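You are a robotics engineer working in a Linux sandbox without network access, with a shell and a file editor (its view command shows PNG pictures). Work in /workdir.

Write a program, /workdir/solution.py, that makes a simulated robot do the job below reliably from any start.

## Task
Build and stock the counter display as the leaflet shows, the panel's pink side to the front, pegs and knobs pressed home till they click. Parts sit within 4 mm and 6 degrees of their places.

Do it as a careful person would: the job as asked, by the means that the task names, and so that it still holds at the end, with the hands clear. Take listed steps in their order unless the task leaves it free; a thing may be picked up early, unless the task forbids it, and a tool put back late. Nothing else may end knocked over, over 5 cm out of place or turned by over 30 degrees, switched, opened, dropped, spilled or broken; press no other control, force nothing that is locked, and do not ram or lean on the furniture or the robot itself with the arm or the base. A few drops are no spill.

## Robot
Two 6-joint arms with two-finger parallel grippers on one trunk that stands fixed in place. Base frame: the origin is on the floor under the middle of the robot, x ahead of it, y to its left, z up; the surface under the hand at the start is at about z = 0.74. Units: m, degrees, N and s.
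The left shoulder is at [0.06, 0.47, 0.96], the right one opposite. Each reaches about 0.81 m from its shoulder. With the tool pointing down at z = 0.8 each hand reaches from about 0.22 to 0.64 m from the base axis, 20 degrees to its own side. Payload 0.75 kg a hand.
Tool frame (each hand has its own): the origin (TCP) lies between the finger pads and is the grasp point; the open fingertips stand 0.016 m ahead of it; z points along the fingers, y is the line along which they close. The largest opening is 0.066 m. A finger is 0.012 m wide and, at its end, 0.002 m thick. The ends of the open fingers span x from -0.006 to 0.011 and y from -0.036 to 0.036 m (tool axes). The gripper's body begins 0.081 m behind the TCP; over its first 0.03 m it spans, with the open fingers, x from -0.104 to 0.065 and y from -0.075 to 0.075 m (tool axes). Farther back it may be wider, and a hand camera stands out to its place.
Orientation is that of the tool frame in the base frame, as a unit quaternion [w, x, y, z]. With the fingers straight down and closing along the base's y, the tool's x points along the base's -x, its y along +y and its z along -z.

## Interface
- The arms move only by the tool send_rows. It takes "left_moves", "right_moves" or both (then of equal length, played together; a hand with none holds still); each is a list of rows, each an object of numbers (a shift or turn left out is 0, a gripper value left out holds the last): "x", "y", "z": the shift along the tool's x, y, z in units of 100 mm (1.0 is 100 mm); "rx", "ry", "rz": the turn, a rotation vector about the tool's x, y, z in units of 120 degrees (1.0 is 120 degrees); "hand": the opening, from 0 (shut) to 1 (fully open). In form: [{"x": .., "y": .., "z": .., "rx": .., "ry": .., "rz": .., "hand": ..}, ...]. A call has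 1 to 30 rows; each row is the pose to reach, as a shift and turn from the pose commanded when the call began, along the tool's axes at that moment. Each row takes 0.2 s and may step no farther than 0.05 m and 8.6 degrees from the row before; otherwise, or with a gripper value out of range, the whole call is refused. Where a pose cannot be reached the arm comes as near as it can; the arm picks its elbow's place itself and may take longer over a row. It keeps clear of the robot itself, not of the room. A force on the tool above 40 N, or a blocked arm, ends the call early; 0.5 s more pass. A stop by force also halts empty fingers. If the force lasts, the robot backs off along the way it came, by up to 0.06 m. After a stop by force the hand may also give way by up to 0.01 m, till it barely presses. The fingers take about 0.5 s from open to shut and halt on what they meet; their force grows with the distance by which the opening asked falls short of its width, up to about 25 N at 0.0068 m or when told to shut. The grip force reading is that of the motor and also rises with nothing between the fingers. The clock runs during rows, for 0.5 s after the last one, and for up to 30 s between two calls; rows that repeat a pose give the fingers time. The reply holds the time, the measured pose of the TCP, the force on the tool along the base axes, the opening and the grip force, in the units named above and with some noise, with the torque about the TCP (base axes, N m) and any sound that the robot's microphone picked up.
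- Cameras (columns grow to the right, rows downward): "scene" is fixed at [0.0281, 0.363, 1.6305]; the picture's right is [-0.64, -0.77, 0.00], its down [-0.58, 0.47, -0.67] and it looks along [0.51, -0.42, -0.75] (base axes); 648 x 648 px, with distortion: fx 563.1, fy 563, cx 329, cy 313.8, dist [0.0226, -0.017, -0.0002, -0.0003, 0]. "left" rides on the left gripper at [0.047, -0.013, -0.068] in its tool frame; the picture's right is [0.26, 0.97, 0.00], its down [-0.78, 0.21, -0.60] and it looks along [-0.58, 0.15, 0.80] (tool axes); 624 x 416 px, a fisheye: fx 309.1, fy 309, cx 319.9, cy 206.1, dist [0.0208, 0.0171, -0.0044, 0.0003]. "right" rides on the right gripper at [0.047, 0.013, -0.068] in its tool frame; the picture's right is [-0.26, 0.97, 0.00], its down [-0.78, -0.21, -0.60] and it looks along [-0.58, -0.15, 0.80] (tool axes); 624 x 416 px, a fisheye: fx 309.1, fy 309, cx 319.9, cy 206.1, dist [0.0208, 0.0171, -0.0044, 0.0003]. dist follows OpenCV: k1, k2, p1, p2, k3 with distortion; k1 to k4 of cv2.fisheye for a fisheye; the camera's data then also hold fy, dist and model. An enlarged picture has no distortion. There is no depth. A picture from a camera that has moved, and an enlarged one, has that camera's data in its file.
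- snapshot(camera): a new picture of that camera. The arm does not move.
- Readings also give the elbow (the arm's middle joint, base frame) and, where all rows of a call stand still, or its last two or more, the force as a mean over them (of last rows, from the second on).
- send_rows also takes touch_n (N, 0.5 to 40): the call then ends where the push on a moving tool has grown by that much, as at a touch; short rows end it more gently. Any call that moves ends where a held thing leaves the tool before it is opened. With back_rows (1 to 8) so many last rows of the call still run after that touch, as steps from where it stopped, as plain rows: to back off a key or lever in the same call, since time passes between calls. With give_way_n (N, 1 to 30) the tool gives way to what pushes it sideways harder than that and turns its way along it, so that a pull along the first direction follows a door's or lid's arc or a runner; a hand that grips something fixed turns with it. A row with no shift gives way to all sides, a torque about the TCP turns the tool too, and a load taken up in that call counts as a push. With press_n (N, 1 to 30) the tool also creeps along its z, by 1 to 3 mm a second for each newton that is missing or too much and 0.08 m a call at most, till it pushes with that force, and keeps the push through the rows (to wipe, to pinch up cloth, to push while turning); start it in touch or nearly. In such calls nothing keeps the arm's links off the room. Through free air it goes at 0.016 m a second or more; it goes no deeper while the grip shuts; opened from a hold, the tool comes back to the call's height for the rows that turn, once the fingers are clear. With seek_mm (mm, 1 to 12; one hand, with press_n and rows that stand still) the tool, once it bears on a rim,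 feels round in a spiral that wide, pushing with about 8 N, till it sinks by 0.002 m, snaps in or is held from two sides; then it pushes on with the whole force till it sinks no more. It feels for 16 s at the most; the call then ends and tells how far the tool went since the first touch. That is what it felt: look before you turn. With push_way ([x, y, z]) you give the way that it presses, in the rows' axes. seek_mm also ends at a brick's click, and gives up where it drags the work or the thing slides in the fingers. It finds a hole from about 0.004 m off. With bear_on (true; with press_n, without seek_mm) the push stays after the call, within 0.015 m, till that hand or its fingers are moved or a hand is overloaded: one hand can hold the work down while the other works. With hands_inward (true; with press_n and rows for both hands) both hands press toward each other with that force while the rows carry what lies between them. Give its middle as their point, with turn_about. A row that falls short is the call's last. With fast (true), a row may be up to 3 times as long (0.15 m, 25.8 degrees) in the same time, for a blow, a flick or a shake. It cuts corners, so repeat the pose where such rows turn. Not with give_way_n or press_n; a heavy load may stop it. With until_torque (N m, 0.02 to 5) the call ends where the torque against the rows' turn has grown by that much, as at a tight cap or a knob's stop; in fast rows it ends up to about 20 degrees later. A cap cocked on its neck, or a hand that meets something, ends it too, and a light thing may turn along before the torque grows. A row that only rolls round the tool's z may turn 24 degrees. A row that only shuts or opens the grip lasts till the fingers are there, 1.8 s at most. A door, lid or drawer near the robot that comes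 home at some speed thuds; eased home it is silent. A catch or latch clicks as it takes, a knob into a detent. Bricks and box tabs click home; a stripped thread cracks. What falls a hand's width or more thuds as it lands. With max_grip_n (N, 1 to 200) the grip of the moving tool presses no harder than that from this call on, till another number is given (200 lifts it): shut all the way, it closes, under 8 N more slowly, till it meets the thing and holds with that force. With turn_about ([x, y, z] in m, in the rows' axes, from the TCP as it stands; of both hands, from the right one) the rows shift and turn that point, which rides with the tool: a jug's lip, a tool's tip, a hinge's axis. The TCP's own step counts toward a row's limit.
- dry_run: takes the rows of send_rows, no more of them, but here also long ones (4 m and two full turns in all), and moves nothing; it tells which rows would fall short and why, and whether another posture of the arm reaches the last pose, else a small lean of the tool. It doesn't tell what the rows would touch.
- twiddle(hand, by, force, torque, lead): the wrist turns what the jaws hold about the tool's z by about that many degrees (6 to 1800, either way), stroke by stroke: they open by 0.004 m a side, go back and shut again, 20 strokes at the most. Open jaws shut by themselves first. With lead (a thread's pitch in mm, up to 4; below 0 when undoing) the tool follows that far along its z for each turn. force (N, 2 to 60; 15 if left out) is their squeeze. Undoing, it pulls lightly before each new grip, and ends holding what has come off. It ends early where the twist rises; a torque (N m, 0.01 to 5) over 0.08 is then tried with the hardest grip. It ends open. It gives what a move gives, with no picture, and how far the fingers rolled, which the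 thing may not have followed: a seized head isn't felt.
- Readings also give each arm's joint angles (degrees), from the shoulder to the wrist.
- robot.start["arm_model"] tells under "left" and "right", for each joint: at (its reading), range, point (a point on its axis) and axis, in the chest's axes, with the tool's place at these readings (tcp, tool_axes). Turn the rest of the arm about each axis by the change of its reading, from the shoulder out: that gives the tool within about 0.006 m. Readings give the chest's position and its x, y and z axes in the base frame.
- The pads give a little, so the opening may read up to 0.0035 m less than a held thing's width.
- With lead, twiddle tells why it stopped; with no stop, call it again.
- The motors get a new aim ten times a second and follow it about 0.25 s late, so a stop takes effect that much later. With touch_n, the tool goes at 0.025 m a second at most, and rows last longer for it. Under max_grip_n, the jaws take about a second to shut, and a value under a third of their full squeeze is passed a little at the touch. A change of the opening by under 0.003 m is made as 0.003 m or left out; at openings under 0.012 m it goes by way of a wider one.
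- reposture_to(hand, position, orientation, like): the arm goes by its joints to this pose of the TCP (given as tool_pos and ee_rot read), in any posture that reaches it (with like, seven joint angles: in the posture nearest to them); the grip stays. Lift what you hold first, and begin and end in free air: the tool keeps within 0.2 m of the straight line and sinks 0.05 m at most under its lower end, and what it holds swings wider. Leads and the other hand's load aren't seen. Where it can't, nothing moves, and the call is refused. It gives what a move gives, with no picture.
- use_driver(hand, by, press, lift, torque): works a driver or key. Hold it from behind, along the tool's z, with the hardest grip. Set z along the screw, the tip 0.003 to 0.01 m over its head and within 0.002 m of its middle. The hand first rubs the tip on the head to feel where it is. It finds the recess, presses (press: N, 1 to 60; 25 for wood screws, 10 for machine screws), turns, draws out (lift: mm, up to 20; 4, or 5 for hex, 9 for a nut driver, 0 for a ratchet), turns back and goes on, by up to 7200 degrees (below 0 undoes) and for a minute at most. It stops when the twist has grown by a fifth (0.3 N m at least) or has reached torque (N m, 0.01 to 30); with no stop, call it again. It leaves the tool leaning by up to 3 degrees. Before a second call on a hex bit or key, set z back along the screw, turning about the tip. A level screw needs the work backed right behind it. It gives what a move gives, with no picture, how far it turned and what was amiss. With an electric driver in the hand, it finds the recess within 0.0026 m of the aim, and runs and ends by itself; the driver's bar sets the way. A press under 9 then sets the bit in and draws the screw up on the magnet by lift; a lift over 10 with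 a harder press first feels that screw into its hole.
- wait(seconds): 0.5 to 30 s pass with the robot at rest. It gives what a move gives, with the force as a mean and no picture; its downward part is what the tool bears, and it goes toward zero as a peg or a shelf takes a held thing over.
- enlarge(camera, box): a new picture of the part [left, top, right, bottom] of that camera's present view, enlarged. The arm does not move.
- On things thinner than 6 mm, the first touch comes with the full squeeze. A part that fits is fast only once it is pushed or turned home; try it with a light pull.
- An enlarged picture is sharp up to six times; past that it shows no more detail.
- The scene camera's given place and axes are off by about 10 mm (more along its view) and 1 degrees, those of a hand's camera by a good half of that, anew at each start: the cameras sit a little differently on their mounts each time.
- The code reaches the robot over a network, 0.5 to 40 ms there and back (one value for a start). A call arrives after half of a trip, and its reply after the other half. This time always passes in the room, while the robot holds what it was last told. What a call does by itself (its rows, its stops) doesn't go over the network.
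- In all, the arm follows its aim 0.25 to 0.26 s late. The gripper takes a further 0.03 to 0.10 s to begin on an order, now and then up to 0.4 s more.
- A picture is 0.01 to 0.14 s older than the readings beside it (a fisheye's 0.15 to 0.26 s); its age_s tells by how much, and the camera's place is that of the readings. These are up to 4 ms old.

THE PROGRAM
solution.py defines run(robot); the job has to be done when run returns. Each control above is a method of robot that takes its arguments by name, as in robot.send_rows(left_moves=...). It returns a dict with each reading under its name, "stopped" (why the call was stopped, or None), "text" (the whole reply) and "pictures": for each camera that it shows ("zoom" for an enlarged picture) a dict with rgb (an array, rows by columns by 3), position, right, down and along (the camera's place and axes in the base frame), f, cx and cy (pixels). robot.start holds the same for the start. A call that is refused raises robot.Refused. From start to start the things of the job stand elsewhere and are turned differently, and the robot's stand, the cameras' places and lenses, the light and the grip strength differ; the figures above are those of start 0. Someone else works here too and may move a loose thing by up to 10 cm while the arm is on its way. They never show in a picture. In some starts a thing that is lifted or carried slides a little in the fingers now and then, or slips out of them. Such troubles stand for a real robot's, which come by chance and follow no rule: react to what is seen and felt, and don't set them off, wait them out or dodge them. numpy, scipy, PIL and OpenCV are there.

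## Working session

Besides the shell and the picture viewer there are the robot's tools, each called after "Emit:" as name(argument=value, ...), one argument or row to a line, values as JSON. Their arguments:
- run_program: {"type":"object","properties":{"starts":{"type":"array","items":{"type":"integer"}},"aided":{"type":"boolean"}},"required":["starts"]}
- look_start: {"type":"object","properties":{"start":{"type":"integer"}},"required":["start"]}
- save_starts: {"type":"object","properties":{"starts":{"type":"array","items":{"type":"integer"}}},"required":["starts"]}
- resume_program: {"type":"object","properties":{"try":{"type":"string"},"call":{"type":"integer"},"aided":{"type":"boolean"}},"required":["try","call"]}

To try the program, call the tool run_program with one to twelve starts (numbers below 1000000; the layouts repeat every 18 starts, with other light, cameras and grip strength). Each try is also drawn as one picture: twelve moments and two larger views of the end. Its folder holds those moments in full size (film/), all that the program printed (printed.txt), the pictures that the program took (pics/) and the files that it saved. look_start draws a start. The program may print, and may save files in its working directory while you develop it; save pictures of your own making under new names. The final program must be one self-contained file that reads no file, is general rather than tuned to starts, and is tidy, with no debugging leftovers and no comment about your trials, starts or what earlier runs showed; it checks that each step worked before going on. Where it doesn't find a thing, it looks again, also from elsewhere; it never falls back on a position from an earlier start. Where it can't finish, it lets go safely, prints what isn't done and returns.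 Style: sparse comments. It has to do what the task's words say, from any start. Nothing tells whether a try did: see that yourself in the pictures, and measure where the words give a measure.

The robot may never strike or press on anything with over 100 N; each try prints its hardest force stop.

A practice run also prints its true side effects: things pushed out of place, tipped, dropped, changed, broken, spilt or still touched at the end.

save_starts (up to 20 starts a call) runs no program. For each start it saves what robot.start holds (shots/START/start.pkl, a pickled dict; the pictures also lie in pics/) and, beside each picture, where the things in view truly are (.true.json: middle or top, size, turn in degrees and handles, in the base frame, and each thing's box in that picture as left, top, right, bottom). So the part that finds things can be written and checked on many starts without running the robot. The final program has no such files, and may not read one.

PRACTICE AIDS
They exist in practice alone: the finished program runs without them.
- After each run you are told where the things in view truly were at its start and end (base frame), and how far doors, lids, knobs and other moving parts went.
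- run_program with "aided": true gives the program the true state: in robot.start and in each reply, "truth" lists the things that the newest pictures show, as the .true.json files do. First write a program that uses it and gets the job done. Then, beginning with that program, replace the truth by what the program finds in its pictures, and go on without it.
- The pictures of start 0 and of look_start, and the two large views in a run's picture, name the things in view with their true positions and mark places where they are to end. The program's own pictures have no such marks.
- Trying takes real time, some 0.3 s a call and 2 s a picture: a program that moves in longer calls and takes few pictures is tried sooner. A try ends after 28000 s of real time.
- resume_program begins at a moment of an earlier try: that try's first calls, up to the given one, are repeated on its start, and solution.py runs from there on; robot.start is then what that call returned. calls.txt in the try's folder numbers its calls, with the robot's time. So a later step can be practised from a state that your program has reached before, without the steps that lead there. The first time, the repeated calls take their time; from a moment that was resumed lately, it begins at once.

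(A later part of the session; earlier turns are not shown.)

Emit:
run_program(
  starts=[116,117,118,119,120,121,122,123,124,125,126,127],
)

```text
start 116: the program ran to its end; ended at 1982 s after 1035 calls; force stops 7, the hardest at 40 N; side effects: none; picture: runs/084_start116/film.png
truly, at the start (base frame, m): display base middle [0.581, -0.136, 0.757], turned -88.0 degrees; grooved post middle [0.555, 0.28, 0.854], turned -180.0 degrees; grooved post middle [0.555, 0.21, 0.854], turned -180.0 degrees; pink peg panel middle [0.746, 0.2, 0.81], turned -90.0 degrees; header sign middle [0.695, 0.2, 0.769], turned -90.0 degrees; red hair tie card middle [0.625, -0.442, 0.784], turned -90.0 degrees; yellow hair tie card middle [0.565, -0.358, 0.784], turned -90.0 degrees; blue hair tie card middle [0.625, -0.358, 0.784], turned -90.0 degrees; purple hair tie card middle [0.565, -0.442, 0.784], turned -90.0 degrees; black elastics tub middle [0.612, 0.084, 0.761], turned -1.0 degrees; orange elastics tub middle [0.452, -0.024, 0.761], turned -113.0 degrees; green elastics tub middle [0.398, 0.326, 0.761], turned -108.0 degrees; pink post knob middle [0.45, 0.242, 0.76], turned -169.0 degrees; pink post knob middle [0.455, 0.185, 0.76], turned -163.0 degrees; display peg middle [0.466, -0.331, 0.761], turned -90.0 degrees; display peg middle [0.466, -0.377, 0.761], turned -90.0 degrees
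truly, at the end (base frame, m): display base middle [0.332, 0.014, 0.757], turned -89.0 degrees; grooved post middle [0.376, 0.158, 0.859], turned -88.0 degrees; grooved post middle [0.384, -0.126, 0.858], turned 92.0 degrees; pink peg panel middle [0.38, 0.017, 0.84], turned -88.0 degrees; header sign middle [0.38, 0.016, 0.931], turned -88.0 degrees; red hair tie card middle [0.349, 0.11, 0.858], turned -87.0 degrees; yellow hair tie card middle [0.351, 0.048, 0.857], turned -88.0 degrees; blue hair tie card middle [0.355, -0.014, 0.857], turned -88.0 degrees; purple hair tie card middle [0.355, -0.076, 0.858], turned -88.0 degrees; black elastics tub middle [0.29, 0.087, 0.783], turned 70.0 degrees; orange elastics tub middle [0.292, 0.013, 0.783], turned -142.0 degrees; green elastics tub middle [0.295, -0.061, 0.783], turned -157.0 degrees; pink post knob middle [0.376, 0.161, 0.973], turned 70.0 degrees; pink post knob middle [0.384, -0.129, 0.973], turned -135.0 degrees; display peg middle [0.352, 0.11, 0.888], turned -88.0 degrees; display peg middle [0.354, 0.048, 0.887], turned -87.0 degrees
True

start 117: the program ran to its end; ended at 2443 s after 1288 calls; force stops 5, the hardest at 40 N; side effects: none; picture: runs/084_start117/film.png
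truly, at the start (base frame, m): display base middle [0.64, -0.129, 0.757], turned 98.0 degrees; grooved post middle [0.555, 0.28, 0.854], turned -180.0 degrees; grooved post middle [0.555, 0.21, 0.854], turned -180.0 degrees; pink peg panel middle [0.746, 0.2, 0.81], turned -90.0 degrees; header sign middle [0.695, 0.2, 0.769], turned -90.0 degrees; red hair tie card middle [0.625, -0.442, 0.784], turned -90.0 degrees; yellow hair tie card middle [0.565, -0.358, 0.784], turned -90.0 degrees; blue hair tie card middle [0.625, -0.358, 0.784], turned -90.0 degrees; purple hair tie card middle [0.565, -0.442, 0.784], turned -90.0 degrees; black elastics tub middle [0.516, 0.097, 0.761], turned -58.0 degrees; orange elastics tub middle [0.503, -0.26, 0.761], turned -177.0 degrees; green elastics tub middle [0.375, -0.324, 0.761], turned 89.0 degrees; pink post knob middle [0.402, 0.293, 0.752], turned 83.0 degrees; pink post knob middle [0.458, 0.104, 0.752], turned -138.0 degrees; display peg middle [0.466, -0.331, 0.761], turned -90.0 degrees; display peg middle [0.466, -0.377, 0.761], turned -90.0 degrees
truly, at the end (base frame, m): display base middle [0.344, 0.007, 0.757], turned -88.0 degrees; grooved post middle [0.388, 0.15, 0.859], turned -88.0 degrees; grooved post middle [0.396, -0.134, 0.858], turned 91.0 degrees; pink peg panel middle [0.392, 0.009, 0.84], turned -88.0 degrees; header sign middle [0.392, 0.007, 0.931], turned -88.0 degrees; red hair tie card middle [0.362, 0.102, 0.857], turned -88.0 degrees; yellow hair tie card middle [0.364, 0.039, 0.857], turned -88.0 degrees; blue hair tie card middle [0.367, -0.023, 0.857], turned -88.0 degrees; purple hair tie card middle [0.366, -0.085, 0.857], turned -88.0 degrees; black elastics tub middle [0.302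, 0.082, 0.783], turned 72.0 degrees; orange elastics tub middle [0.304, 0.007, 0.783], turned 55.0 degrees; green elastics tub middle [0.305, -0.07, 0.783], turned -122.0 degrees; pink post knob middle [0.388, 0.153, 0.973], turned 112.0 degrees; pink post knob middle [0.396, -0.137, 0.973], turned 120.0 degrees; display peg middle [0.364, 0.102, 0.887], turned -88.0 degrees; display peg middle [0.366, 0.039, 0.887], turned -88.0 degrees
True

start 118: the program ran to its end; ended at 2010 s after 1063 calls; force stops 4, the hardest at 40 N; side effects: none; picture: runs/084_start118/film.png
truly, at the start (base frame, m): display base middle [0.531, -0.116, 0.757], turned 85.0 degrees; grooved post middle [0.555, 0.28, 0.854], turned -180.0 degrees; grooved post middle [0.555, 0.21, 0.854], turned -180.0 degrees; pink peg panel middle [0.746, 0.2, 0.81], turned -90.0 degrees; header sign middle [0.695, 0.2, 0.769], turned -90.0 degrees; red hair tie card middle [0.625, -0.442, 0.784], turned -90.0 degrees; yellow hair tie card middle [0.565, -0.358, 0.784], turned -90.0 degrees; blue hair tie card middle [0.625, -0.358, 0.784], turned -90.0 degrees; purple hair tie card middle [0.565, -0.442, 0.784], turned -90.0 degrees; black elastics tub middle [0.36, -0.265, 0.761], turned -139.0 degrees; orange elastics tub middle [0.381, -0.408, 0.761], turned 151.0 degrees; green elastics tub middle [0.398, 0.005, 0.761], turned 162.0 degrees; pink post knob middle [0.46, 0.248, 0.76], turned -90.0 degrees; pink post knob middle [0.327, 0.016, 0.752], turned -31.0 degrees; display peg middle [0.466, -0.331, 0.761], turned -90.0 degrees; display peg middle [0.466, -0.377, 0.761], turned -90.0 degrees
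truly, at the end (base frame, m): display base middle [0.339, 0.014, 0.757], turned -86.0 degrees; grooved post middle [0.378, 0.159, 0.858], turned -87.0 degrees; grooved post middle [0.395, -0.125, 0.859], turned 94.0 degrees; pink peg panel middle [0.386, 0.018, 0.84], turned -87.0 degrees; header sign middle [0.387, 0.015, 0.931], turned -87.0 degrees; red hair tie card middle [0.353, 0.11, 0.857], turned -86.0 degrees; yellow hair tie card middle [0.356, 0.048, 0.858], turned -86.0 degrees; blue hair tie card middle [0.36, -0.015, 0.857], turned -86.0 degrees; purple hair tie card middle [0.366, -0.077, 0.856], turned -86.0 degrees; black elastics tub middle [0.293, 0.086, 0.783], turned 56.0 degrees; orange elastics tub middle [0.298, 0.011, 0.783], turned -156.0 degrees; green elastics tub middle [0.303, -0.064, 0.783], turned 34.0 degrees; pink post knob middle [0.378, 0.162, 0.973], turned -118.0 degrees; pink post knob middle [0.395, -0.128, 0.973], turned -57.0 degrees; display peg middle [0.356, 0.11, 0.887], turned -86.0 degrees; display peg middle [0.359, 0.047, 0.888], turned -86.0 degrees
True

start 119: the program ran to its end; ended at 1917 s after 1056 calls; force stops 20, the hardest at 40 N; side effects: none; picture: runs/084_start119/film.png
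truly, at the start (base frame, m): display base middle [0.354, -0.033, 0.757], turned -179.0 degrees; grooved post middle [0.555, 0.28, 0.854], turned -180.0 degrees; grooved post middle [0.555, 0.21, 0.854], turned -180.0 degrees; pink peg panel middle [0.746, 0.2, 0.81], turned -90.0 degrees; header sign middle [0.695, 0.2, 0.769], turned -90.0 degrees; red hair tie card middle [0.625, -0.442, 0.784], turned -90.0 degrees; yellow hair tie card middle [0.565, -0.358, 0.784], turned -90.0 degrees; blue hair tie card middle [0.625, -0.358, 0.784], turned -90.0 degrees; purple hair tie card middle [0.565, -0.442, 0.784], turned -90.0 degrees; black elastics tub middle [0.362, 0.132, 0.761], turned 100.0 degrees; orange elastics tub middle [0.392, -0.16, 0.761], turned 13.0 degrees; green elastics tub middle [0.615, 0.18, 0.761], turned 121.0 degrees; pink post knob middle [0.504, 0.343, 0.754], turned 42.0 degrees; pink post knob middle [0.464, 0.235, 0.76], turned 71.0 degrees; display peg middle [0.466, -0.331, 0.761], turned -90.0 degrees; display peg middle [0.466, -0.377, 0.761], turned -90.0 degrees
truly, at the end (base frame, m): display base middle [0.349, 0.017, 0.757], turned -90.0 degrees; grooved post middle [0.397, 0.159, 0.858], turned -90.0 degrees; grooved post middle [0.397, -0.125, 0.858], turned 90.0 degrees; pink peg panel middle [0.397, 0.017, 0.84], turned -90.0 degrees; header sign middle [0.397, 0.017, 0.931], turned -90.0 degrees; red hair tie card middle [0.369, 0.109, 0.857], turned -89.0 degrees; yellow hair tie card middle [0.37, 0.048, 0.858], turned -91.0 degrees; blue hair tie card middle [0.369, -0.014, 0.856], turned -89.0 degrees; purple hair tie card middle [0.37, -0.077, 0.857], turned -88.0 degrees; black elastics tub middle [0.31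, 0.091, 0.783], turned -90.0 degrees; orange elastics tub middle [0.311, 0.017, 0.783], turned 43.0 degrees; green elastics tub middle [0.31, -0.059, 0.783], turned 110.0 degrees; pink post knob middle [0.397, 0.162, 0.973], turned -87.0 degrees; pink post knob middle [0.397, -0.128, 0.973], turned 82.0 degrees; display peg middle [0.372, 0.109, 0.888], turned -89.0 degrees; display peg middle [0.372, 0.047, 0.888], turned -89.0 degrees
True

start 120: the program ran to its end; ended at 1969 s after 961 calls; force stops 0; side effects: none; picture: runs/084_start120/film.png
truly, at the start (base frame, m): display base middle [0.605, -0.123, 0.757], turned -84.0 degrees; grooved post middle [0.555, 0.28, 0.854], turned -180.0 degrees; grooved post middle [0.555, 0.21, 0.854], turned -180.0 degrees; pink peg panel middle [0.746, 0.2, 0.81], turned -90.0 degrees; header sign middle [0.695, 0.2, 0.769], turned -90.0 degrees; red hair tie card middle [0.625, -0.442, 0.784], turned -90.0 degrees; yellow hair tie card middle [0.565, -0.358, 0.784], turned -90.0 degrees; blue hair tie card middle [0.625, -0.358, 0.784], turned -90.0 degrees; purple hair tie card middle [0.565, -0.442, 0.784], turned -90.0 degrees; black elastics tub middle [0.421, -0.162, 0.761], turned 88.0 degrees; orange elastics tub middle [0.455, -0.254, 0.761], turned -89.0 degrees; green elastics tub middle [0.296, -0.088, 0.761], turned -178.0 degrees; pink post knob middle [0.348, 0.212, 0.752], turned 81.0 degrees; pink post knob middle [0.459, 0.197, 0.76], turned -94.0 degrees; display peg middle [0.466, -0.331, 0.761], turned -90.0 degrees; display peg middle [0.466, -0.377, 0.761], turned -90.0 degrees
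truly, at the end (base frame, m): display base middle [0.336, 0.008, 0.757], turned -88.0 degrees; grooved post middle [0.379, 0.152, 0.859], turned -88.0 degrees; grooved post middle [0.389, -0.132, 0.858], turned 92.0 degrees; pink peg panel middle [0.384, 0.011, 0.84], turned -88.0 degrees; header sign middle [0.384, 0.01, 0.931], turned -88.0 degrees; red hair tie card middle [0.352, 0.103, 0.858], turned -87.0 degrees; yellow hair tie card middle [0.355, 0.041, 0.858], turned -88.0 degrees; blue hair tie card middle [0.358, -0.02, 0.858], turned -87.0 degrees; purple hair tie card middle [0.36, -0.082, 0.857], turned -87.0 degrees; black elastics tub middle [0.293, 0.082, 0.783], turned 20.0 degrees; orange elastics tub middle [0.295, 0.007, 0.783], turned -98.0 degrees; green elastics tub middle [0.298, -0.068, 0.783], turned -137.0 degrees; pink post knob middle [0.379, 0.155, 0.973], turned 157.0 degrees; pink post knob middle [0.389, -0.135, 0.973], turned -89.0 degrees; display peg middle [0.355, 0.103, 0.888], turned -87.0 degrees; display peg middle [0.358, 0.041, 0.888], turned -88.0 degrees
True

start 121: the program ran to its end; ended at 2090 s after 1038 calls; force stops 0; side effects: none; picture: runs/084_start121/film.png
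truly, at the start (base frame, m): display base middle [0.547, -0.081, 0.757], turned -74.0 degrees; grooved post middle [0.555, 0.28, 0.854], turned -180.0 degrees; grooved post middle [0.555, 0.21, 0.854], turned -180.0 degrees; pink peg panel middle [0.746, 0.2, 0.81], turned -90.0 degrees; header sign middle [0.695, 0.2, 0.769], turned -90.0 degrees; red hair tie card middle [0.625, -0.442, 0.784], turned -90.0 degrees; yellow hair tie card middle [0.565, -0.358, 0.784], turned -90.0 degrees; blue hair tie card middle [0.625, -0.358, 0.784], turned -90.0 degrees; purple hair tie card middle [0.565, -0.442, 0.784], turned -90.0 degrees; black elastics tub middle [0.348, -0.373, 0.761], turned 83.0 degrees; orange elastics tub middle [0.344, -0.209, 0.761], turned -3.0 degrees; green elastics tub middle [0.358, -0.065, 0.761], turned -90.0 degrees; pink post knob middle [0.378, 0.301, 0.752], turned -71.0 degrees; pink post knob middle [0.443, 0.203, 0.76], turned 103.0 degrees; display peg middle [0.466, -0.331, 0.761], turned -90.0 degrees; display peg middle [0.466, -0.377, 0.761], turned -90.0 degrees
truly, at the end (base frame, m): display base middle [0.345, 0.012, 0.757], turned -87.0 degrees; grooved post middle [0.386, 0.156, 0.859], turned -87.0 degrees; grooved post middle [0.4, -0.128, 0.858], turned 92.0 degrees; pink peg panel middle [0.393, 0.016, 0.84], turned -87.0 degrees; header sign middle [0.393, 0.013, 0.931], turned -87.0 degrees; red hair tie card middle [0.36, 0.108, 0.857], turned -86.0 degrees; yellow hair tie card middle [0.365, 0.046, 0.858], turned -87.0 degrees; blue hair tie card middle [0.367, -0.017, 0.857], turned -86.0 degrees; purple hair tie card middle [0.37, -0.079, 0.857], turned -86.0 degrees; black elastics tub middle [0.303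, 0.085, 0.783], turned -144.0 degrees; orange elastics tub middle [0.306, 0.011, 0.783], turned -149.0 degrees; green elastics tub middle [0.309, -0.064, 0.783], turned -118.0 degrees; pink post knob middle [0.386, 0.159, 0.973], turned -39.0 degrees; pink post knob middle [0.4, -0.131, 0.973], turned -159.0 degrees; display peg middle [0.363, 0.107, 0.888], turned -87.0 degrees; display peg middle [0.366, 0.045, 0.888], turned -87.0 degrees
True

start 122: the program ran to its end; ended at 1973 s after 1005 calls; force stops 1, the hardest at 40 N; side effects: none; picture: runs/084_start122/film.png
truly, at the start (base frame, m): display base middle [0.579, -0.111, 0.757], turned -82.0 degrees; grooved post middle [0.555, 0.28, 0.854], turned -180.0 degrees; grooved post middle [0.555, 0.21, 0.854], turned -180.0 degrees; pink peg panel middle [0.746, 0.2, 0.81], turned -90.0 degrees; header sign middle [0.695, 0.2, 0.769], turned -90.0 degrees; red hair tie card middle [0.625, -0.442, 0.784], turned -90.0 degrees; yellow hair tie card middle [0.565, -0.358, 0.784], turned -90.0 degrees; blue hair tie card middle [0.625, -0.358, 0.784], turned -90.0 degrees; purple hair tie card middle [0.565, -0.442, 0.784], turned -90.0 degrees; black elastics tub middle [0.321, -0.28, 0.761], turned 92.0 degrees; orange elastics tub middle [0.714, -0.351, 0.761], turned -6.0 degrees; green elastics tub middle [0.338, 0.09, 0.761], turned 44.0 degrees; pink post knob middle [0.466, 0.296, 0.755], turned -70.0 degrees; pink post knob middle [0.589, 0.118, 0.752], turned 162.0 degrees; display peg middle [0.466, -0.331, 0.761], turned -90.0 degrees; display peg middle [0.466, -0.377, 0.761], turned -90.0 degrees
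truly, at the end (base frame, m): display base middle [0.339, 0.015, 0.757], turned -87.0 degrees; grooved post middle [0.38, 0.16, 0.859], turned -87.0 degrees; grooved post middle [0.394, -0.124, 0.858], turned 93.0 degrees; pink peg panel middle [0.387, 0.019, 0.84], turned -87.0 degrees; header sign middle [0.387, 0.017, 0.931], turned -87.0 degrees; red hair tie card middle [0.353, 0.11, 0.856], turned -86.0 degrees; yellow hair tie card middle [0.357, 0.048, 0.858], turned -86.0 degrees; blue hair tie card middle [0.36, -0.014, 0.857], turned -88.0 degrees; purple hair tie card middle [0.366, -0.075, 0.857], turned -87.0 degrees; black elastics tub middle [0.295, 0.089, 0.783], turned -159.0 degrees; orange elastics tub middle [0.299, 0.013, 0.783], turned 24.0 degrees; green elastics tub middle [0.303, -0.062, 0.783], turned 156.0 degrees; pink post knob middle [0.379, 0.162, 0.973], turned -64.0 degrees; pink post knob middle [0.394, -0.127, 0.973], turned -116.0 degrees; display peg middle [0.357, 0.11, 0.887], turned -84.0 degrees; display peg middle [0.36, 0.049, 0.888], turned -87.0 degrees
True

start 123: the program ran to its end; ended at 2045 s after 1072 calls; force stops 3, the hardest at 40 N; side effects: none; picture: runs/084_start123/film.png
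truly, at the start (base frame, m): display base middle [0.585, -0.077, 0.757], turned -89.0 degrees; grooved post middle [0.555, 0.28, 0.854], turned -180.0 degrees; grooved post middle [0.555, 0.21, 0.854], turned -180.0 degrees; pink peg panel middle [0.746, 0.2, 0.81], turned -90.0 degrees; header sign middle [0.695, 0.2, 0.769], turned -90.0 degrees; red hair tie card middle [0.625, -0.442, 0.784], turned -90.0 degrees; yellow hair tie card middle [0.565, -0.358, 0.784], turned -90.0 degrees; blue hair tie card middle [0.625, -0.358, 0.784], turned -90.0 degrees; purple hair tie card middle [0.565, -0.442, 0.784], turned -90.0 degrees; black elastics tub middle [0.37, 0.037, 0.761], turned -49.0 degrees; orange elastics tub middle [0.366, -0.358, 0.761], turned 14.0 degrees; green elastics tub middle [0.373, -0.049, 0.761], turned 169.0 degrees; pink post knob middle [0.45, 0.326, 0.752], turned 81.0 degrees; pink post knob middle [0.443, 0.246, 0.76], turned -62.0 degrees; display peg middle [0.466, -0.331, 0.761], turned -90.0 degrees; display peg middle [0.466, -0.377, 0.761], turned -90.0 degrees
truly, at the end (base frame, m): display base middle [0.336, 0.007, 0.757], turned -90.0 degrees; grooved post middle [0.385, 0.149, 0.858], turned -90.0 degrees; grooved post middle [0.383, -0.135, 0.858], turned 90.0 degrees; pink peg panel middle [0.384, 0.008, 0.84], turned -90.0 degrees; header sign middle [0.384, 0.007, 0.931], turned -90.0 degrees; red hair tie card middle [0.358, 0.101, 0.857], turned -94.0 degrees; yellow hair tie card middle [0.356, 0.04, 0.857], turned -90.0 degrees; blue hair tie card middle [0.356, -0.022, 0.857], turned -89.0 degrees; purple hair tie card middle [0.357, -0.085, 0.857], turned -90.0 degrees; black elastics tub middle [0.296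, 0.081, 0.783], turned 2.0 degrees; orange elastics tub middle [0.296, 0.006, 0.783], turned 65.0 degrees; green elastics tub middle [0.297, -0.066, 0.783], turned 19.0 degrees; pink post knob middle [0.385, 0.152, 0.973], turned 51.0 degrees; pink post knob middle [0.383, -0.138, 0.973], turned -13.0 degrees; display peg middle [0.359, 0.101, 0.887], turned -88.0 degrees; display peg middle [0.359, 0.039, 0.888], turned -90.0 degrees
True

start 124: the program ran to its end; ended at 2439 s after 1339 calls; force stops 0; side effects: none; picture: runs/084_start124/film.png
truly, at the start (base frame, m): display base middle [0.557, -0.015, 0.757], turned -89.0 degrees; grooved post middle [0.555, 0.33, 0.854], turned -180.0 degrees; grooved post middle [0.555, 0.26, 0.854], turned -180.0 degrees; pink peg panel middle [0.746, 0.25, 0.81], turned -90.0 degrees; header sign middle [0.695, 0.25, 0.769], turned -90.0 degrees; red hair tie card middle [0.625, -0.392, 0.784], turned -90.0 degrees; yellow hair tie card middle [0.565, -0.308, 0.784], turned -90.0 degrees; blue hair tie card middle [0.625, -0.308, 0.784], turned -90.0 degrees; purple hair tie card middle [0.565, -0.392, 0.784], turned -90.0 degrees; black elastics tub middle [0.428, 0.07, 0.761], turned -54.0 degrees; orange elastics tub middle [0.351, 0.0, 0.761], turned 4.0 degrees; green elastics tub middle [0.345, -0.297, 0.761], turned -43.0 degrees; pink post knob middle [0.446, 0.381, 0.752], turned -178.0 degrees; pink post knob middle [0.456, 0.18, 0.752], turned -132.0 degrees; display peg middle [0.466, -0.281, 0.761], turned -90.0 degrees; display peg middle [0.466, -0.327, 0.761], turned -90.0 degrees
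truly, at the end (base frame, m): display base middle [0.342, 0.01, 0.757], turned -88.0 degrees; grooved post middle [0.385, 0.154, 0.859], turned -88.0 degrees; grooved post middle [0.395, -0.131, 0.859], turned 92.0 degrees; pink peg panel middle [0.39, 0.013, 0.84], turned -88.0 degrees; header sign middle [0.39, 0.009, 0.931], turned -88.0 degrees; red hair tie card middle [0.36, 0.105, 0.858], turned -86.0 degrees; yellow hair tie card middle [0.36, 0.044, 0.858], turned -87.0 degrees; blue hair tie card middle [0.362, -0.019, 0.857], turned -87.0 degrees; purple hair tie card middle [0.365, -0.081, 0.857], turned -87.0 degrees; black elastics tub middle [0.3, 0.084, 0.783], turned 77.0 degrees; orange elastics tub middle [0.301, 0.01, 0.783], turned 75.0 degrees; green elastics tub middle [0.306, -0.065, 0.783], turned 10.0 degrees; pink post knob middle [0.395, -0.134, 0.973], turned 146.0 degrees; display peg middle [0.361, 0.105, 0.888], turned -87.0 degrees; display peg middle [0.364, 0.043, 0.888], turned -87.0 degrees; display peg middle [0.366, -0.019, 0.887], turned -86.0 degrees
True

start 125: the program ran to its end; ended at 853 s after 446 calls; force stops 10, the hardest at 40 N; side effects: none; picture: runs/084_start125/film.png
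truly, at the start (base frame, m): display base middle [0.581, -0.085, 0.757], turned -90.0 degrees; grooved post middle [0.555, 0.28, 0.854], turned -180.0 degrees; grooved post middle [0.555, 0.21, 0.854], turned -180.0 degrees; pink peg panel middle [0.746, 0.2, 0.81], turned -90.0 degrees; header sign middle [0.695, 0.2, 0.769], turned -90.0 degrees; red hair tie card middle [0.625, -0.442, 0.784], turned -90.0 degrees; yellow hair tie card middle [0.565, -0.358, 0.784], turned -90.0 degrees; blue hair tie card middle [0.625, -0.358, 0.784], turned -90.0 degrees; purple hair tie card middle [0.565, -0.442, 0.784], turned -90.0 degrees; black elastics tub middle [0.723, -0.232, 0.761], turned -128.0 degrees; orange elastics tub middle [0.36, -0.066, 0.761], turned -84.0 degrees; green elastics tub middle [0.376, 0.312, 0.761], turned 134.0 degrees; pink post knob middle [0.46, 0.248, 0.76], turned -90.0 degrees; pink post knob middle [0.444, 0.078, 0.752], turned 52.0 degrees; display peg middle [0.466, -0.331, 0.761], turned -90.0 degrees; display peg middle [0.466, -0.377, 0.761], turned -90.0 degrees
truly, at the end (base frame, m): display base middle [0.341, 0.012, 0.757], turned -87.0 degrees; grooved post middle [0.383, 0.156, 0.858], turned -87.0 degrees; grooved post middle [0.395, -0.128, 0.858], turned 93.0 degrees; pink peg panel middle [0.754, 0.198, 0.81], turned -90.0 degrees; header sign middle [0.695, 0.2, 0.769], turned -90.0 degrees; red hair tie card middle [0.625, -0.442, 0.784], turned -90.0 degrees; yellow hair tie card middle [0.565, -0.358, 0.784], turned -90.0 degrees; blue hair tie card middle [0.625, -0.358, 0.784], turned -90.0 degrees; purple hair tie card middle [0.565, -0.442, 0.784], turned -90.0 degrees; black elastics tub middle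 [0.723, -0.232, 0.761], turned -128.0 degrees; orange elastics tub middle [0.281, -0.283, 0.761], turned 83.0 degrees; green elastics tub middle [0.376, 0.312, 0.761], turned 134.0 degrees; pink post knob middle [0.46, 0.248, 0.76], turned -90.0 degrees; pink post knob middle [0.301, 0.256, 0.752], turned -151.0 degrees; display peg middle [0.466, -0.331, 0.761], turned -90.0 degrees; display peg middle [0.466, -0.377, 0.761], turned -90.0 degrees
FAILED panel lib.Trouble: given up after 6 tries
False

start 126: the program ran to its end; ended at 2045 s after 1051 calls; force stops 13, the hardest at 40 N; side effects: none; picture: runs/084_start126/film.png
truly, at the start (base frame, m): display base middle [0.605, -0.134, 0.757], turned -91.0 degrees; grooved post middle [0.555, 0.28, 0.854], turned -180.0 degrees; grooved post middle [0.555, 0.21, 0.854], turned -180.0 degrees; pink peg panel middle [0.746, 0.2, 0.81], turned -90.0 degrees; header sign middle [0.695, 0.2, 0.769], turned -90.0 degrees; red hair tie card middle [0.625, -0.442, 0.784], turned -90.0 degrees; yellow hair tie card middle [0.565, -0.358, 0.784], turned -90.0 degrees; blue hair tie card middle [0.625, -0.358, 0.784], turned -90.0 degrees; purple hair tie card middle [0.565, -0.442, 0.784], turned -90.0 degrees; black elastics tub middle [0.466, 0.053, 0.761], turned 86.0 degrees; orange elastics tub middle [0.322, -0.303, 0.761], turned 94.0 degrees; green elastics tub middle [0.43, -0.168, 0.761], turned 79.0 degrees; pink post knob middle [0.505, 0.294, 0.752], turned -87.0 degrees; pink post knob middle [0.532, 0.142, 0.754], turned 82.0 degrees; display peg middle [0.466, -0.331, 0.761], turned -90.0 degrees; display peg middle [0.466, -0.377, 0.761], turned -90.0 degrees
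truly, at the end (base frame, m): display base middle [0.337, 0.016, 0.757], turned -88.0 degrees; grooved post middle [0.38, 0.16, 0.859], turned -88.0 degrees; grooved post middle [0.389, -0.125, 0.858], turned 92.0 degrees; pink peg panel middle [0.385, 0.019, 0.84], turned -88.0 degrees; header sign middle [0.385, 0.018, 0.931], turned -88.0 degrees; red hair tie card middle [0.354, 0.11, 0.857], turned -87.0 degrees; yellow hair tie card middle [0.356, 0.05, 0.857], turned -88.0 degrees; blue hair tie card middle [0.36, -0.013, 0.857], turned -87.0 degrees; purple hair tie card middle [0.36, -0.074, 0.856], turned -87.0 degrees; black elastics tub middle [0.295, 0.089, 0.783], turned -64.0 degrees; orange elastics tub middle [0.296, 0.016, 0.783], turned 144.0 degrees; green elastics tub middle [0.299, -0.061, 0.783], turned 60.0 degrees; pink post knob middle [0.38, 0.163, 0.973], turned -161.0 degrees; pink post knob middle [0.389, -0.128, 0.973], turned -53.0 degrees; display peg middle [0.357, 0.111, 0.887], turned -86.0 degrees; display peg middle [0.358, 0.05, 0.887], turned -87.0 degrees
True

start 127: the program ran to its end; ended at 1973 s after 1003 calls; force stops 0; side effects: none; picture: runs/084_start127/film.png
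truly, at the start (base frame, m): display base middle [0.576, -0.11, 0.757], turned -88.0 degrees; grooved post middle [0.555, 0.28, 0.854], turned -180.0 degrees; grooved post middle [0.555, 0.21, 0.854], turned -180.0 degrees; pink peg panel middle [0.746, 0.2, 0.81], turned -90.0 degrees; header sign middle [0.695, 0.2, 0.769], turned -90.0 degrees; red hair tie card middle [0.625, -0.442, 0.784], turned -90.0 degrees; yellow hair tie card middle [0.565, -0.358, 0.784], turned -90.0 degrees; blue hair tie card middle [0.625, -0.358, 0.784], turned -90.0 degrees; purple hair tie card middle [0.565, -0.442, 0.784], turned -90.0 degrees; black elastics tub middle [0.281, -0.275, 0.761], turned -179.0 degrees; orange elastics tub middle [0.363, -0.17, 0.761], turned -69.0 degrees; green elastics tub middle [0.403, -0.005, 0.761], turned -31.0 degrees; pink post knob middle [0.475, 0.348, 0.754], turned -40.0 degrees; pink post knob middle [0.522, 0.101, 0.752], turned 23.0 degrees; display peg middle [0.466, -0.331, 0.761], turned -90.0 degrees; display peg middle [0.466, -0.377, 0.761], turned -90.0 degrees
truly, at the end (base frame, m): display base middle [0.344, 0.01, 0.757], turned -87.0 degrees; grooved post middle [0.386, 0.155, 0.859], turned -87.0 degrees; grooved post middle [0.399, -0.129, 0.858], turned 93.0 degrees; pink peg panel middle [0.392, 0.014, 0.84], turned -87.0 degrees; header sign middle [0.392, 0.014, 0.931], turned -87.0 degrees; red hair tie card middle [0.362, 0.106, 0.857], turned -85.0 degrees; yellow hair tie card middle [0.363, 0.043, 0.858], turned -87.0 degrees; blue hair tie card middle [0.366, -0.02, 0.857], turned -83.0 degrees; purple hair tie card middle [0.369, -0.08, 0.857], turned -86.0 degrees; black elastics tub middle [0.301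, 0.085, 0.783], turned -7.0 degrees; orange elastics tub middle [0.305, 0.009, 0.783], turned -18.0 degrees; green elastics tub middle [0.309, -0.066, 0.783], turned -89.0 degrees; pink post knob middle [0.385, 0.158, 0.973], turned 69.0 degrees; pink post knob middle [0.399, -0.132, 0.973], turned -59.0 degrees; display peg middle [0.363, 0.106, 0.888], turned -86.0 degrees; display peg middle [0.366, 0.044, 0.888], turned -86.0 degrees
True
```

```bash
cd /workdir; ./st 084 12 | grep -v "^#" | cut -c1-170 | head -90; python3 /tmp/pl.py "084" | sort -k2,2 -k1,1| cut -c1-120
```

```text
== runs/084_start116 True | STEP drawingback t=1975.0 11:46:11 calls 1035
   peg2: the peg does not click
== runs/084_start117 True | STEP drawingback t=2435.7 12:00:03 calls 1288
   panel: the panel is not where it was
   peg2: the peg does not go in
== runs/084_start118 True | STEP drawingback t=2002.7 11:46:35 calls 1063
== runs/084_start119 True | STEP drawingback t=1909.3 11:43:55 calls 1056
   header: the header did not come up
== runs/084_start120 True | STEP drawingback t=1961.9 11:45:29 calls 961
   greentub: the green tub is not where it was
== runs/084_start121 True | STEP drawingback t=2081.7 11:50:09 calls 1038
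   header: the header is not to be seen in the hand
   rightknob: the knob is not where it was
   greentub: the left hand finds no place to look from
== runs/084_start122 True | STEP drawingback t=1965.4 11:46:25 calls 1005
   orangetub: the orange tub is not where it was
== runs/084_start123 True | STEP drawingback t=2037.4 11:47:53 calls 1072
   panel: the panel is not where it was
== runs/084_start124 True | STEP drawingback t=2432.5 11:59:27 calls 1339
   peg2: the peg does not go in
   peg3: the peg does not click
== runs/084_start125 False | STEP panel t=496.3 11:11:24 calls 446
   panel: the panel is not where it was
   panel: the panel is not where it was
   panel: the panel is not where it was
   panel: the panel is not where it was
   panel: the panel is not where it was
   panel: the panel is not where it was
   panel: lib.Trouble: given up after 6 tries
== runs/084_start126 True | STEP drawingback t=2038.2 11:50:41 calls 1051
== runs/084_start127 True | STEP drawingback t=1965.2 11:46:11 calls 1003
   peg4: the left arm was stopped on its way
the left arm was stopped on its way
084_start116 h 0.85 u-10.8 g26.7 sw 19 tilt 32 n 27 max 13.6 st 3 w 7.7 3.8 x -1.5 -1.5 
084_start117 h 0.81 u-21.0 g29.5 sw 16 tilt 36 n 25 max 13.6 st 2 w 6.5 3.7 x -2.8 -2.7 
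084_start118 h -0.81 u-10.7 g24.5 sw 17 tilt 36 n 20 max 12.4 st 3 w 6.3 3.9 x -2.2 -4.0 
084_start119 h 0.81 u-20.7 g33.4 sw 13 tilt 36 n 18 max 12.0 st 0 w 6.3 4.0 x -2.0 -2.1 
084_start119 h 0.85 u-10.8 g33.5 sw 15 tilt 32 n 60 max 13.6 st16 w 6.5 7.0 x -3.8 -2.1 the header did not come up
084_start120 h -0.76 u-10.9 g33.3 sw 15 tilt 40 n 13 max  3.7 st 0 w 6.2 3.9 x -2.0 -3.3 
084_start121 h 0.85 u-10.7 g33.4 sw 15 tilt 32 n 12 max  3.1 st 0 w 5.8 3.8 x -2.9 -3.8 
084_start122 h 0.85 u-11.0 g23.3 sw 19 tilt 32 n 19 max  8.0 st 1 w 7.0 3.8 x -2.1 -1.6 
084_start123 h -0.76 u-11.3 g33.6 sw 19 tilt 40 n 20 max 11.5 st 1 w 7.0 4.0 x -2.4 -2.6 
084_start124 h 0.85 u-10.6 g33.6 sw 14 tilt 32 n 13 max  3.4 st 0 w 5.3 3.8 x -0.9 -2.3 
084_start126 h 0.81 u-21.2 g22.8 sw 20 tilt 36 n 50 max 13.6 st11 w 8.7 4.2 x -1.4 -3.7 
084_start127 h 0.81 u-20.6 g33.5 sw 14 tilt 36 n 12 max  4.0 st 0 w 6.3 4.0 x -0.8 -2.3 
084_start116 p -0.81 u-2.3 g26.8 sw 33 tilt 36 n 22 max 13.6 st 3 w 11.5 4.5 x -0.1 -12.0 
084_start117 p -0.81 u-2.3 g29.2 sw 29 tilt 35 n 16 max  7.7 st 2 w 10.9 4.1 x -1.8 -11.7 
084_start117 p -0.81 u-2.7 g29.5 sw 32 tilt 36 n 10 max  5.8 st 2 w 11.2 0.0 x -2.3 -7.9 the panel is not where it was
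084_start118 p -0.81 u-2.7 g24.5 sw 31 tilt 36 n 14 max  6.0 st 1 w 10.8 4.5 x -1.5 -9.2 
084_start119 p -0.81 u-2.4 g33.4 sw 31 tilt 36 n 15 max  7.4 st 1 w 11.0 4.1 x -0.4 -11.9 
084_start120 p -0.80 u-3.5 g33.2 sw 30 tilt 37 n 12 max  3.6 st 0 w 10.6 4.2 x -1.5 -21.4 
084_start121 p -0.81 u-2.1 g33.3 sw 31 tilt 36 n 14 max  4.8 st 0 w 11.0 4.3 x -0.9 -9.4 
084_start122 p -0.81 u-2.8 g23.3 sw 33 tilt 37 n 15 max  4.1 st 0 w 11.5 4.5 x -0.5 -2.7 
084_start123 p -0.81 u-2.3 g33.8 sw 34 tilt 36 n 13 max  5.1 st 0 w 13.0 4.2 x -1.8 -6.7 
084_start123 p -0.81 u-2.8 g33.8 sw 35 tilt 36 n 21 max 13.6 st 3 w 12.5 0.0 x -0.6 -13.9 the panel is not where it was
084_start124 p -0.81 u-2.4 g33.4 sw 29 tilt 36 n 16 max  6.7 st 0 w 10.9 4.2 x -2.0 -17.0 
084_start125 p -0.81 u-2.0 g33.4 sw 28 tilt 35 n 10 max  7.8 st 3 w 10.3 0.0 x -1.2 -4.4 the panel is not where it was
084_start125 p -0.81 u-2.0 g33.5 sw 28 tilt 35 n 12 max  5.8 st 2 w 10.3 0.0 x -1.7 -12.8 the panel is not where it was
084_start125 p -0.81 u-2.0 g33.8 sw 28 tilt 35 n 13 max  8.1 st 4 w 10.6 0.0 x -0.6 -7.4 the panel is not where it was
084_start125 p -0.81 u-2.1 g33.4 sw 29 tilt 35 n 10 max  5.9 st 1 w 10.8 0.0 x -0.5 -9.5 the panel is not where it was
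084_start125 p -0.81 u-2.1 g33.6 sw 29 tilt 35 n 12 max  7.4 st 3 w 10.9 0.0 x -1.2 -9.9 the panel is not where it was
084_start125 p -0.81 u-2.5 g33.3 sw 30 tilt 36 n 13 max  8.8 st 3 w 10.2 0.0 x -1.5 -3.1 the panel is not where it was
084_start126 p -0.81 u-2.8 g22.8 sw 36 tilt 36 n 11 max  4.5 st 0 w 12.3 4.5 x -0.5 -6.1 
084_start127 p -0.81 u-1.8 g33.6 sw 30 tilt 36 n 13 max  8.1 st 0 w 10.5 4.3 x -0.8 -14.9 
```

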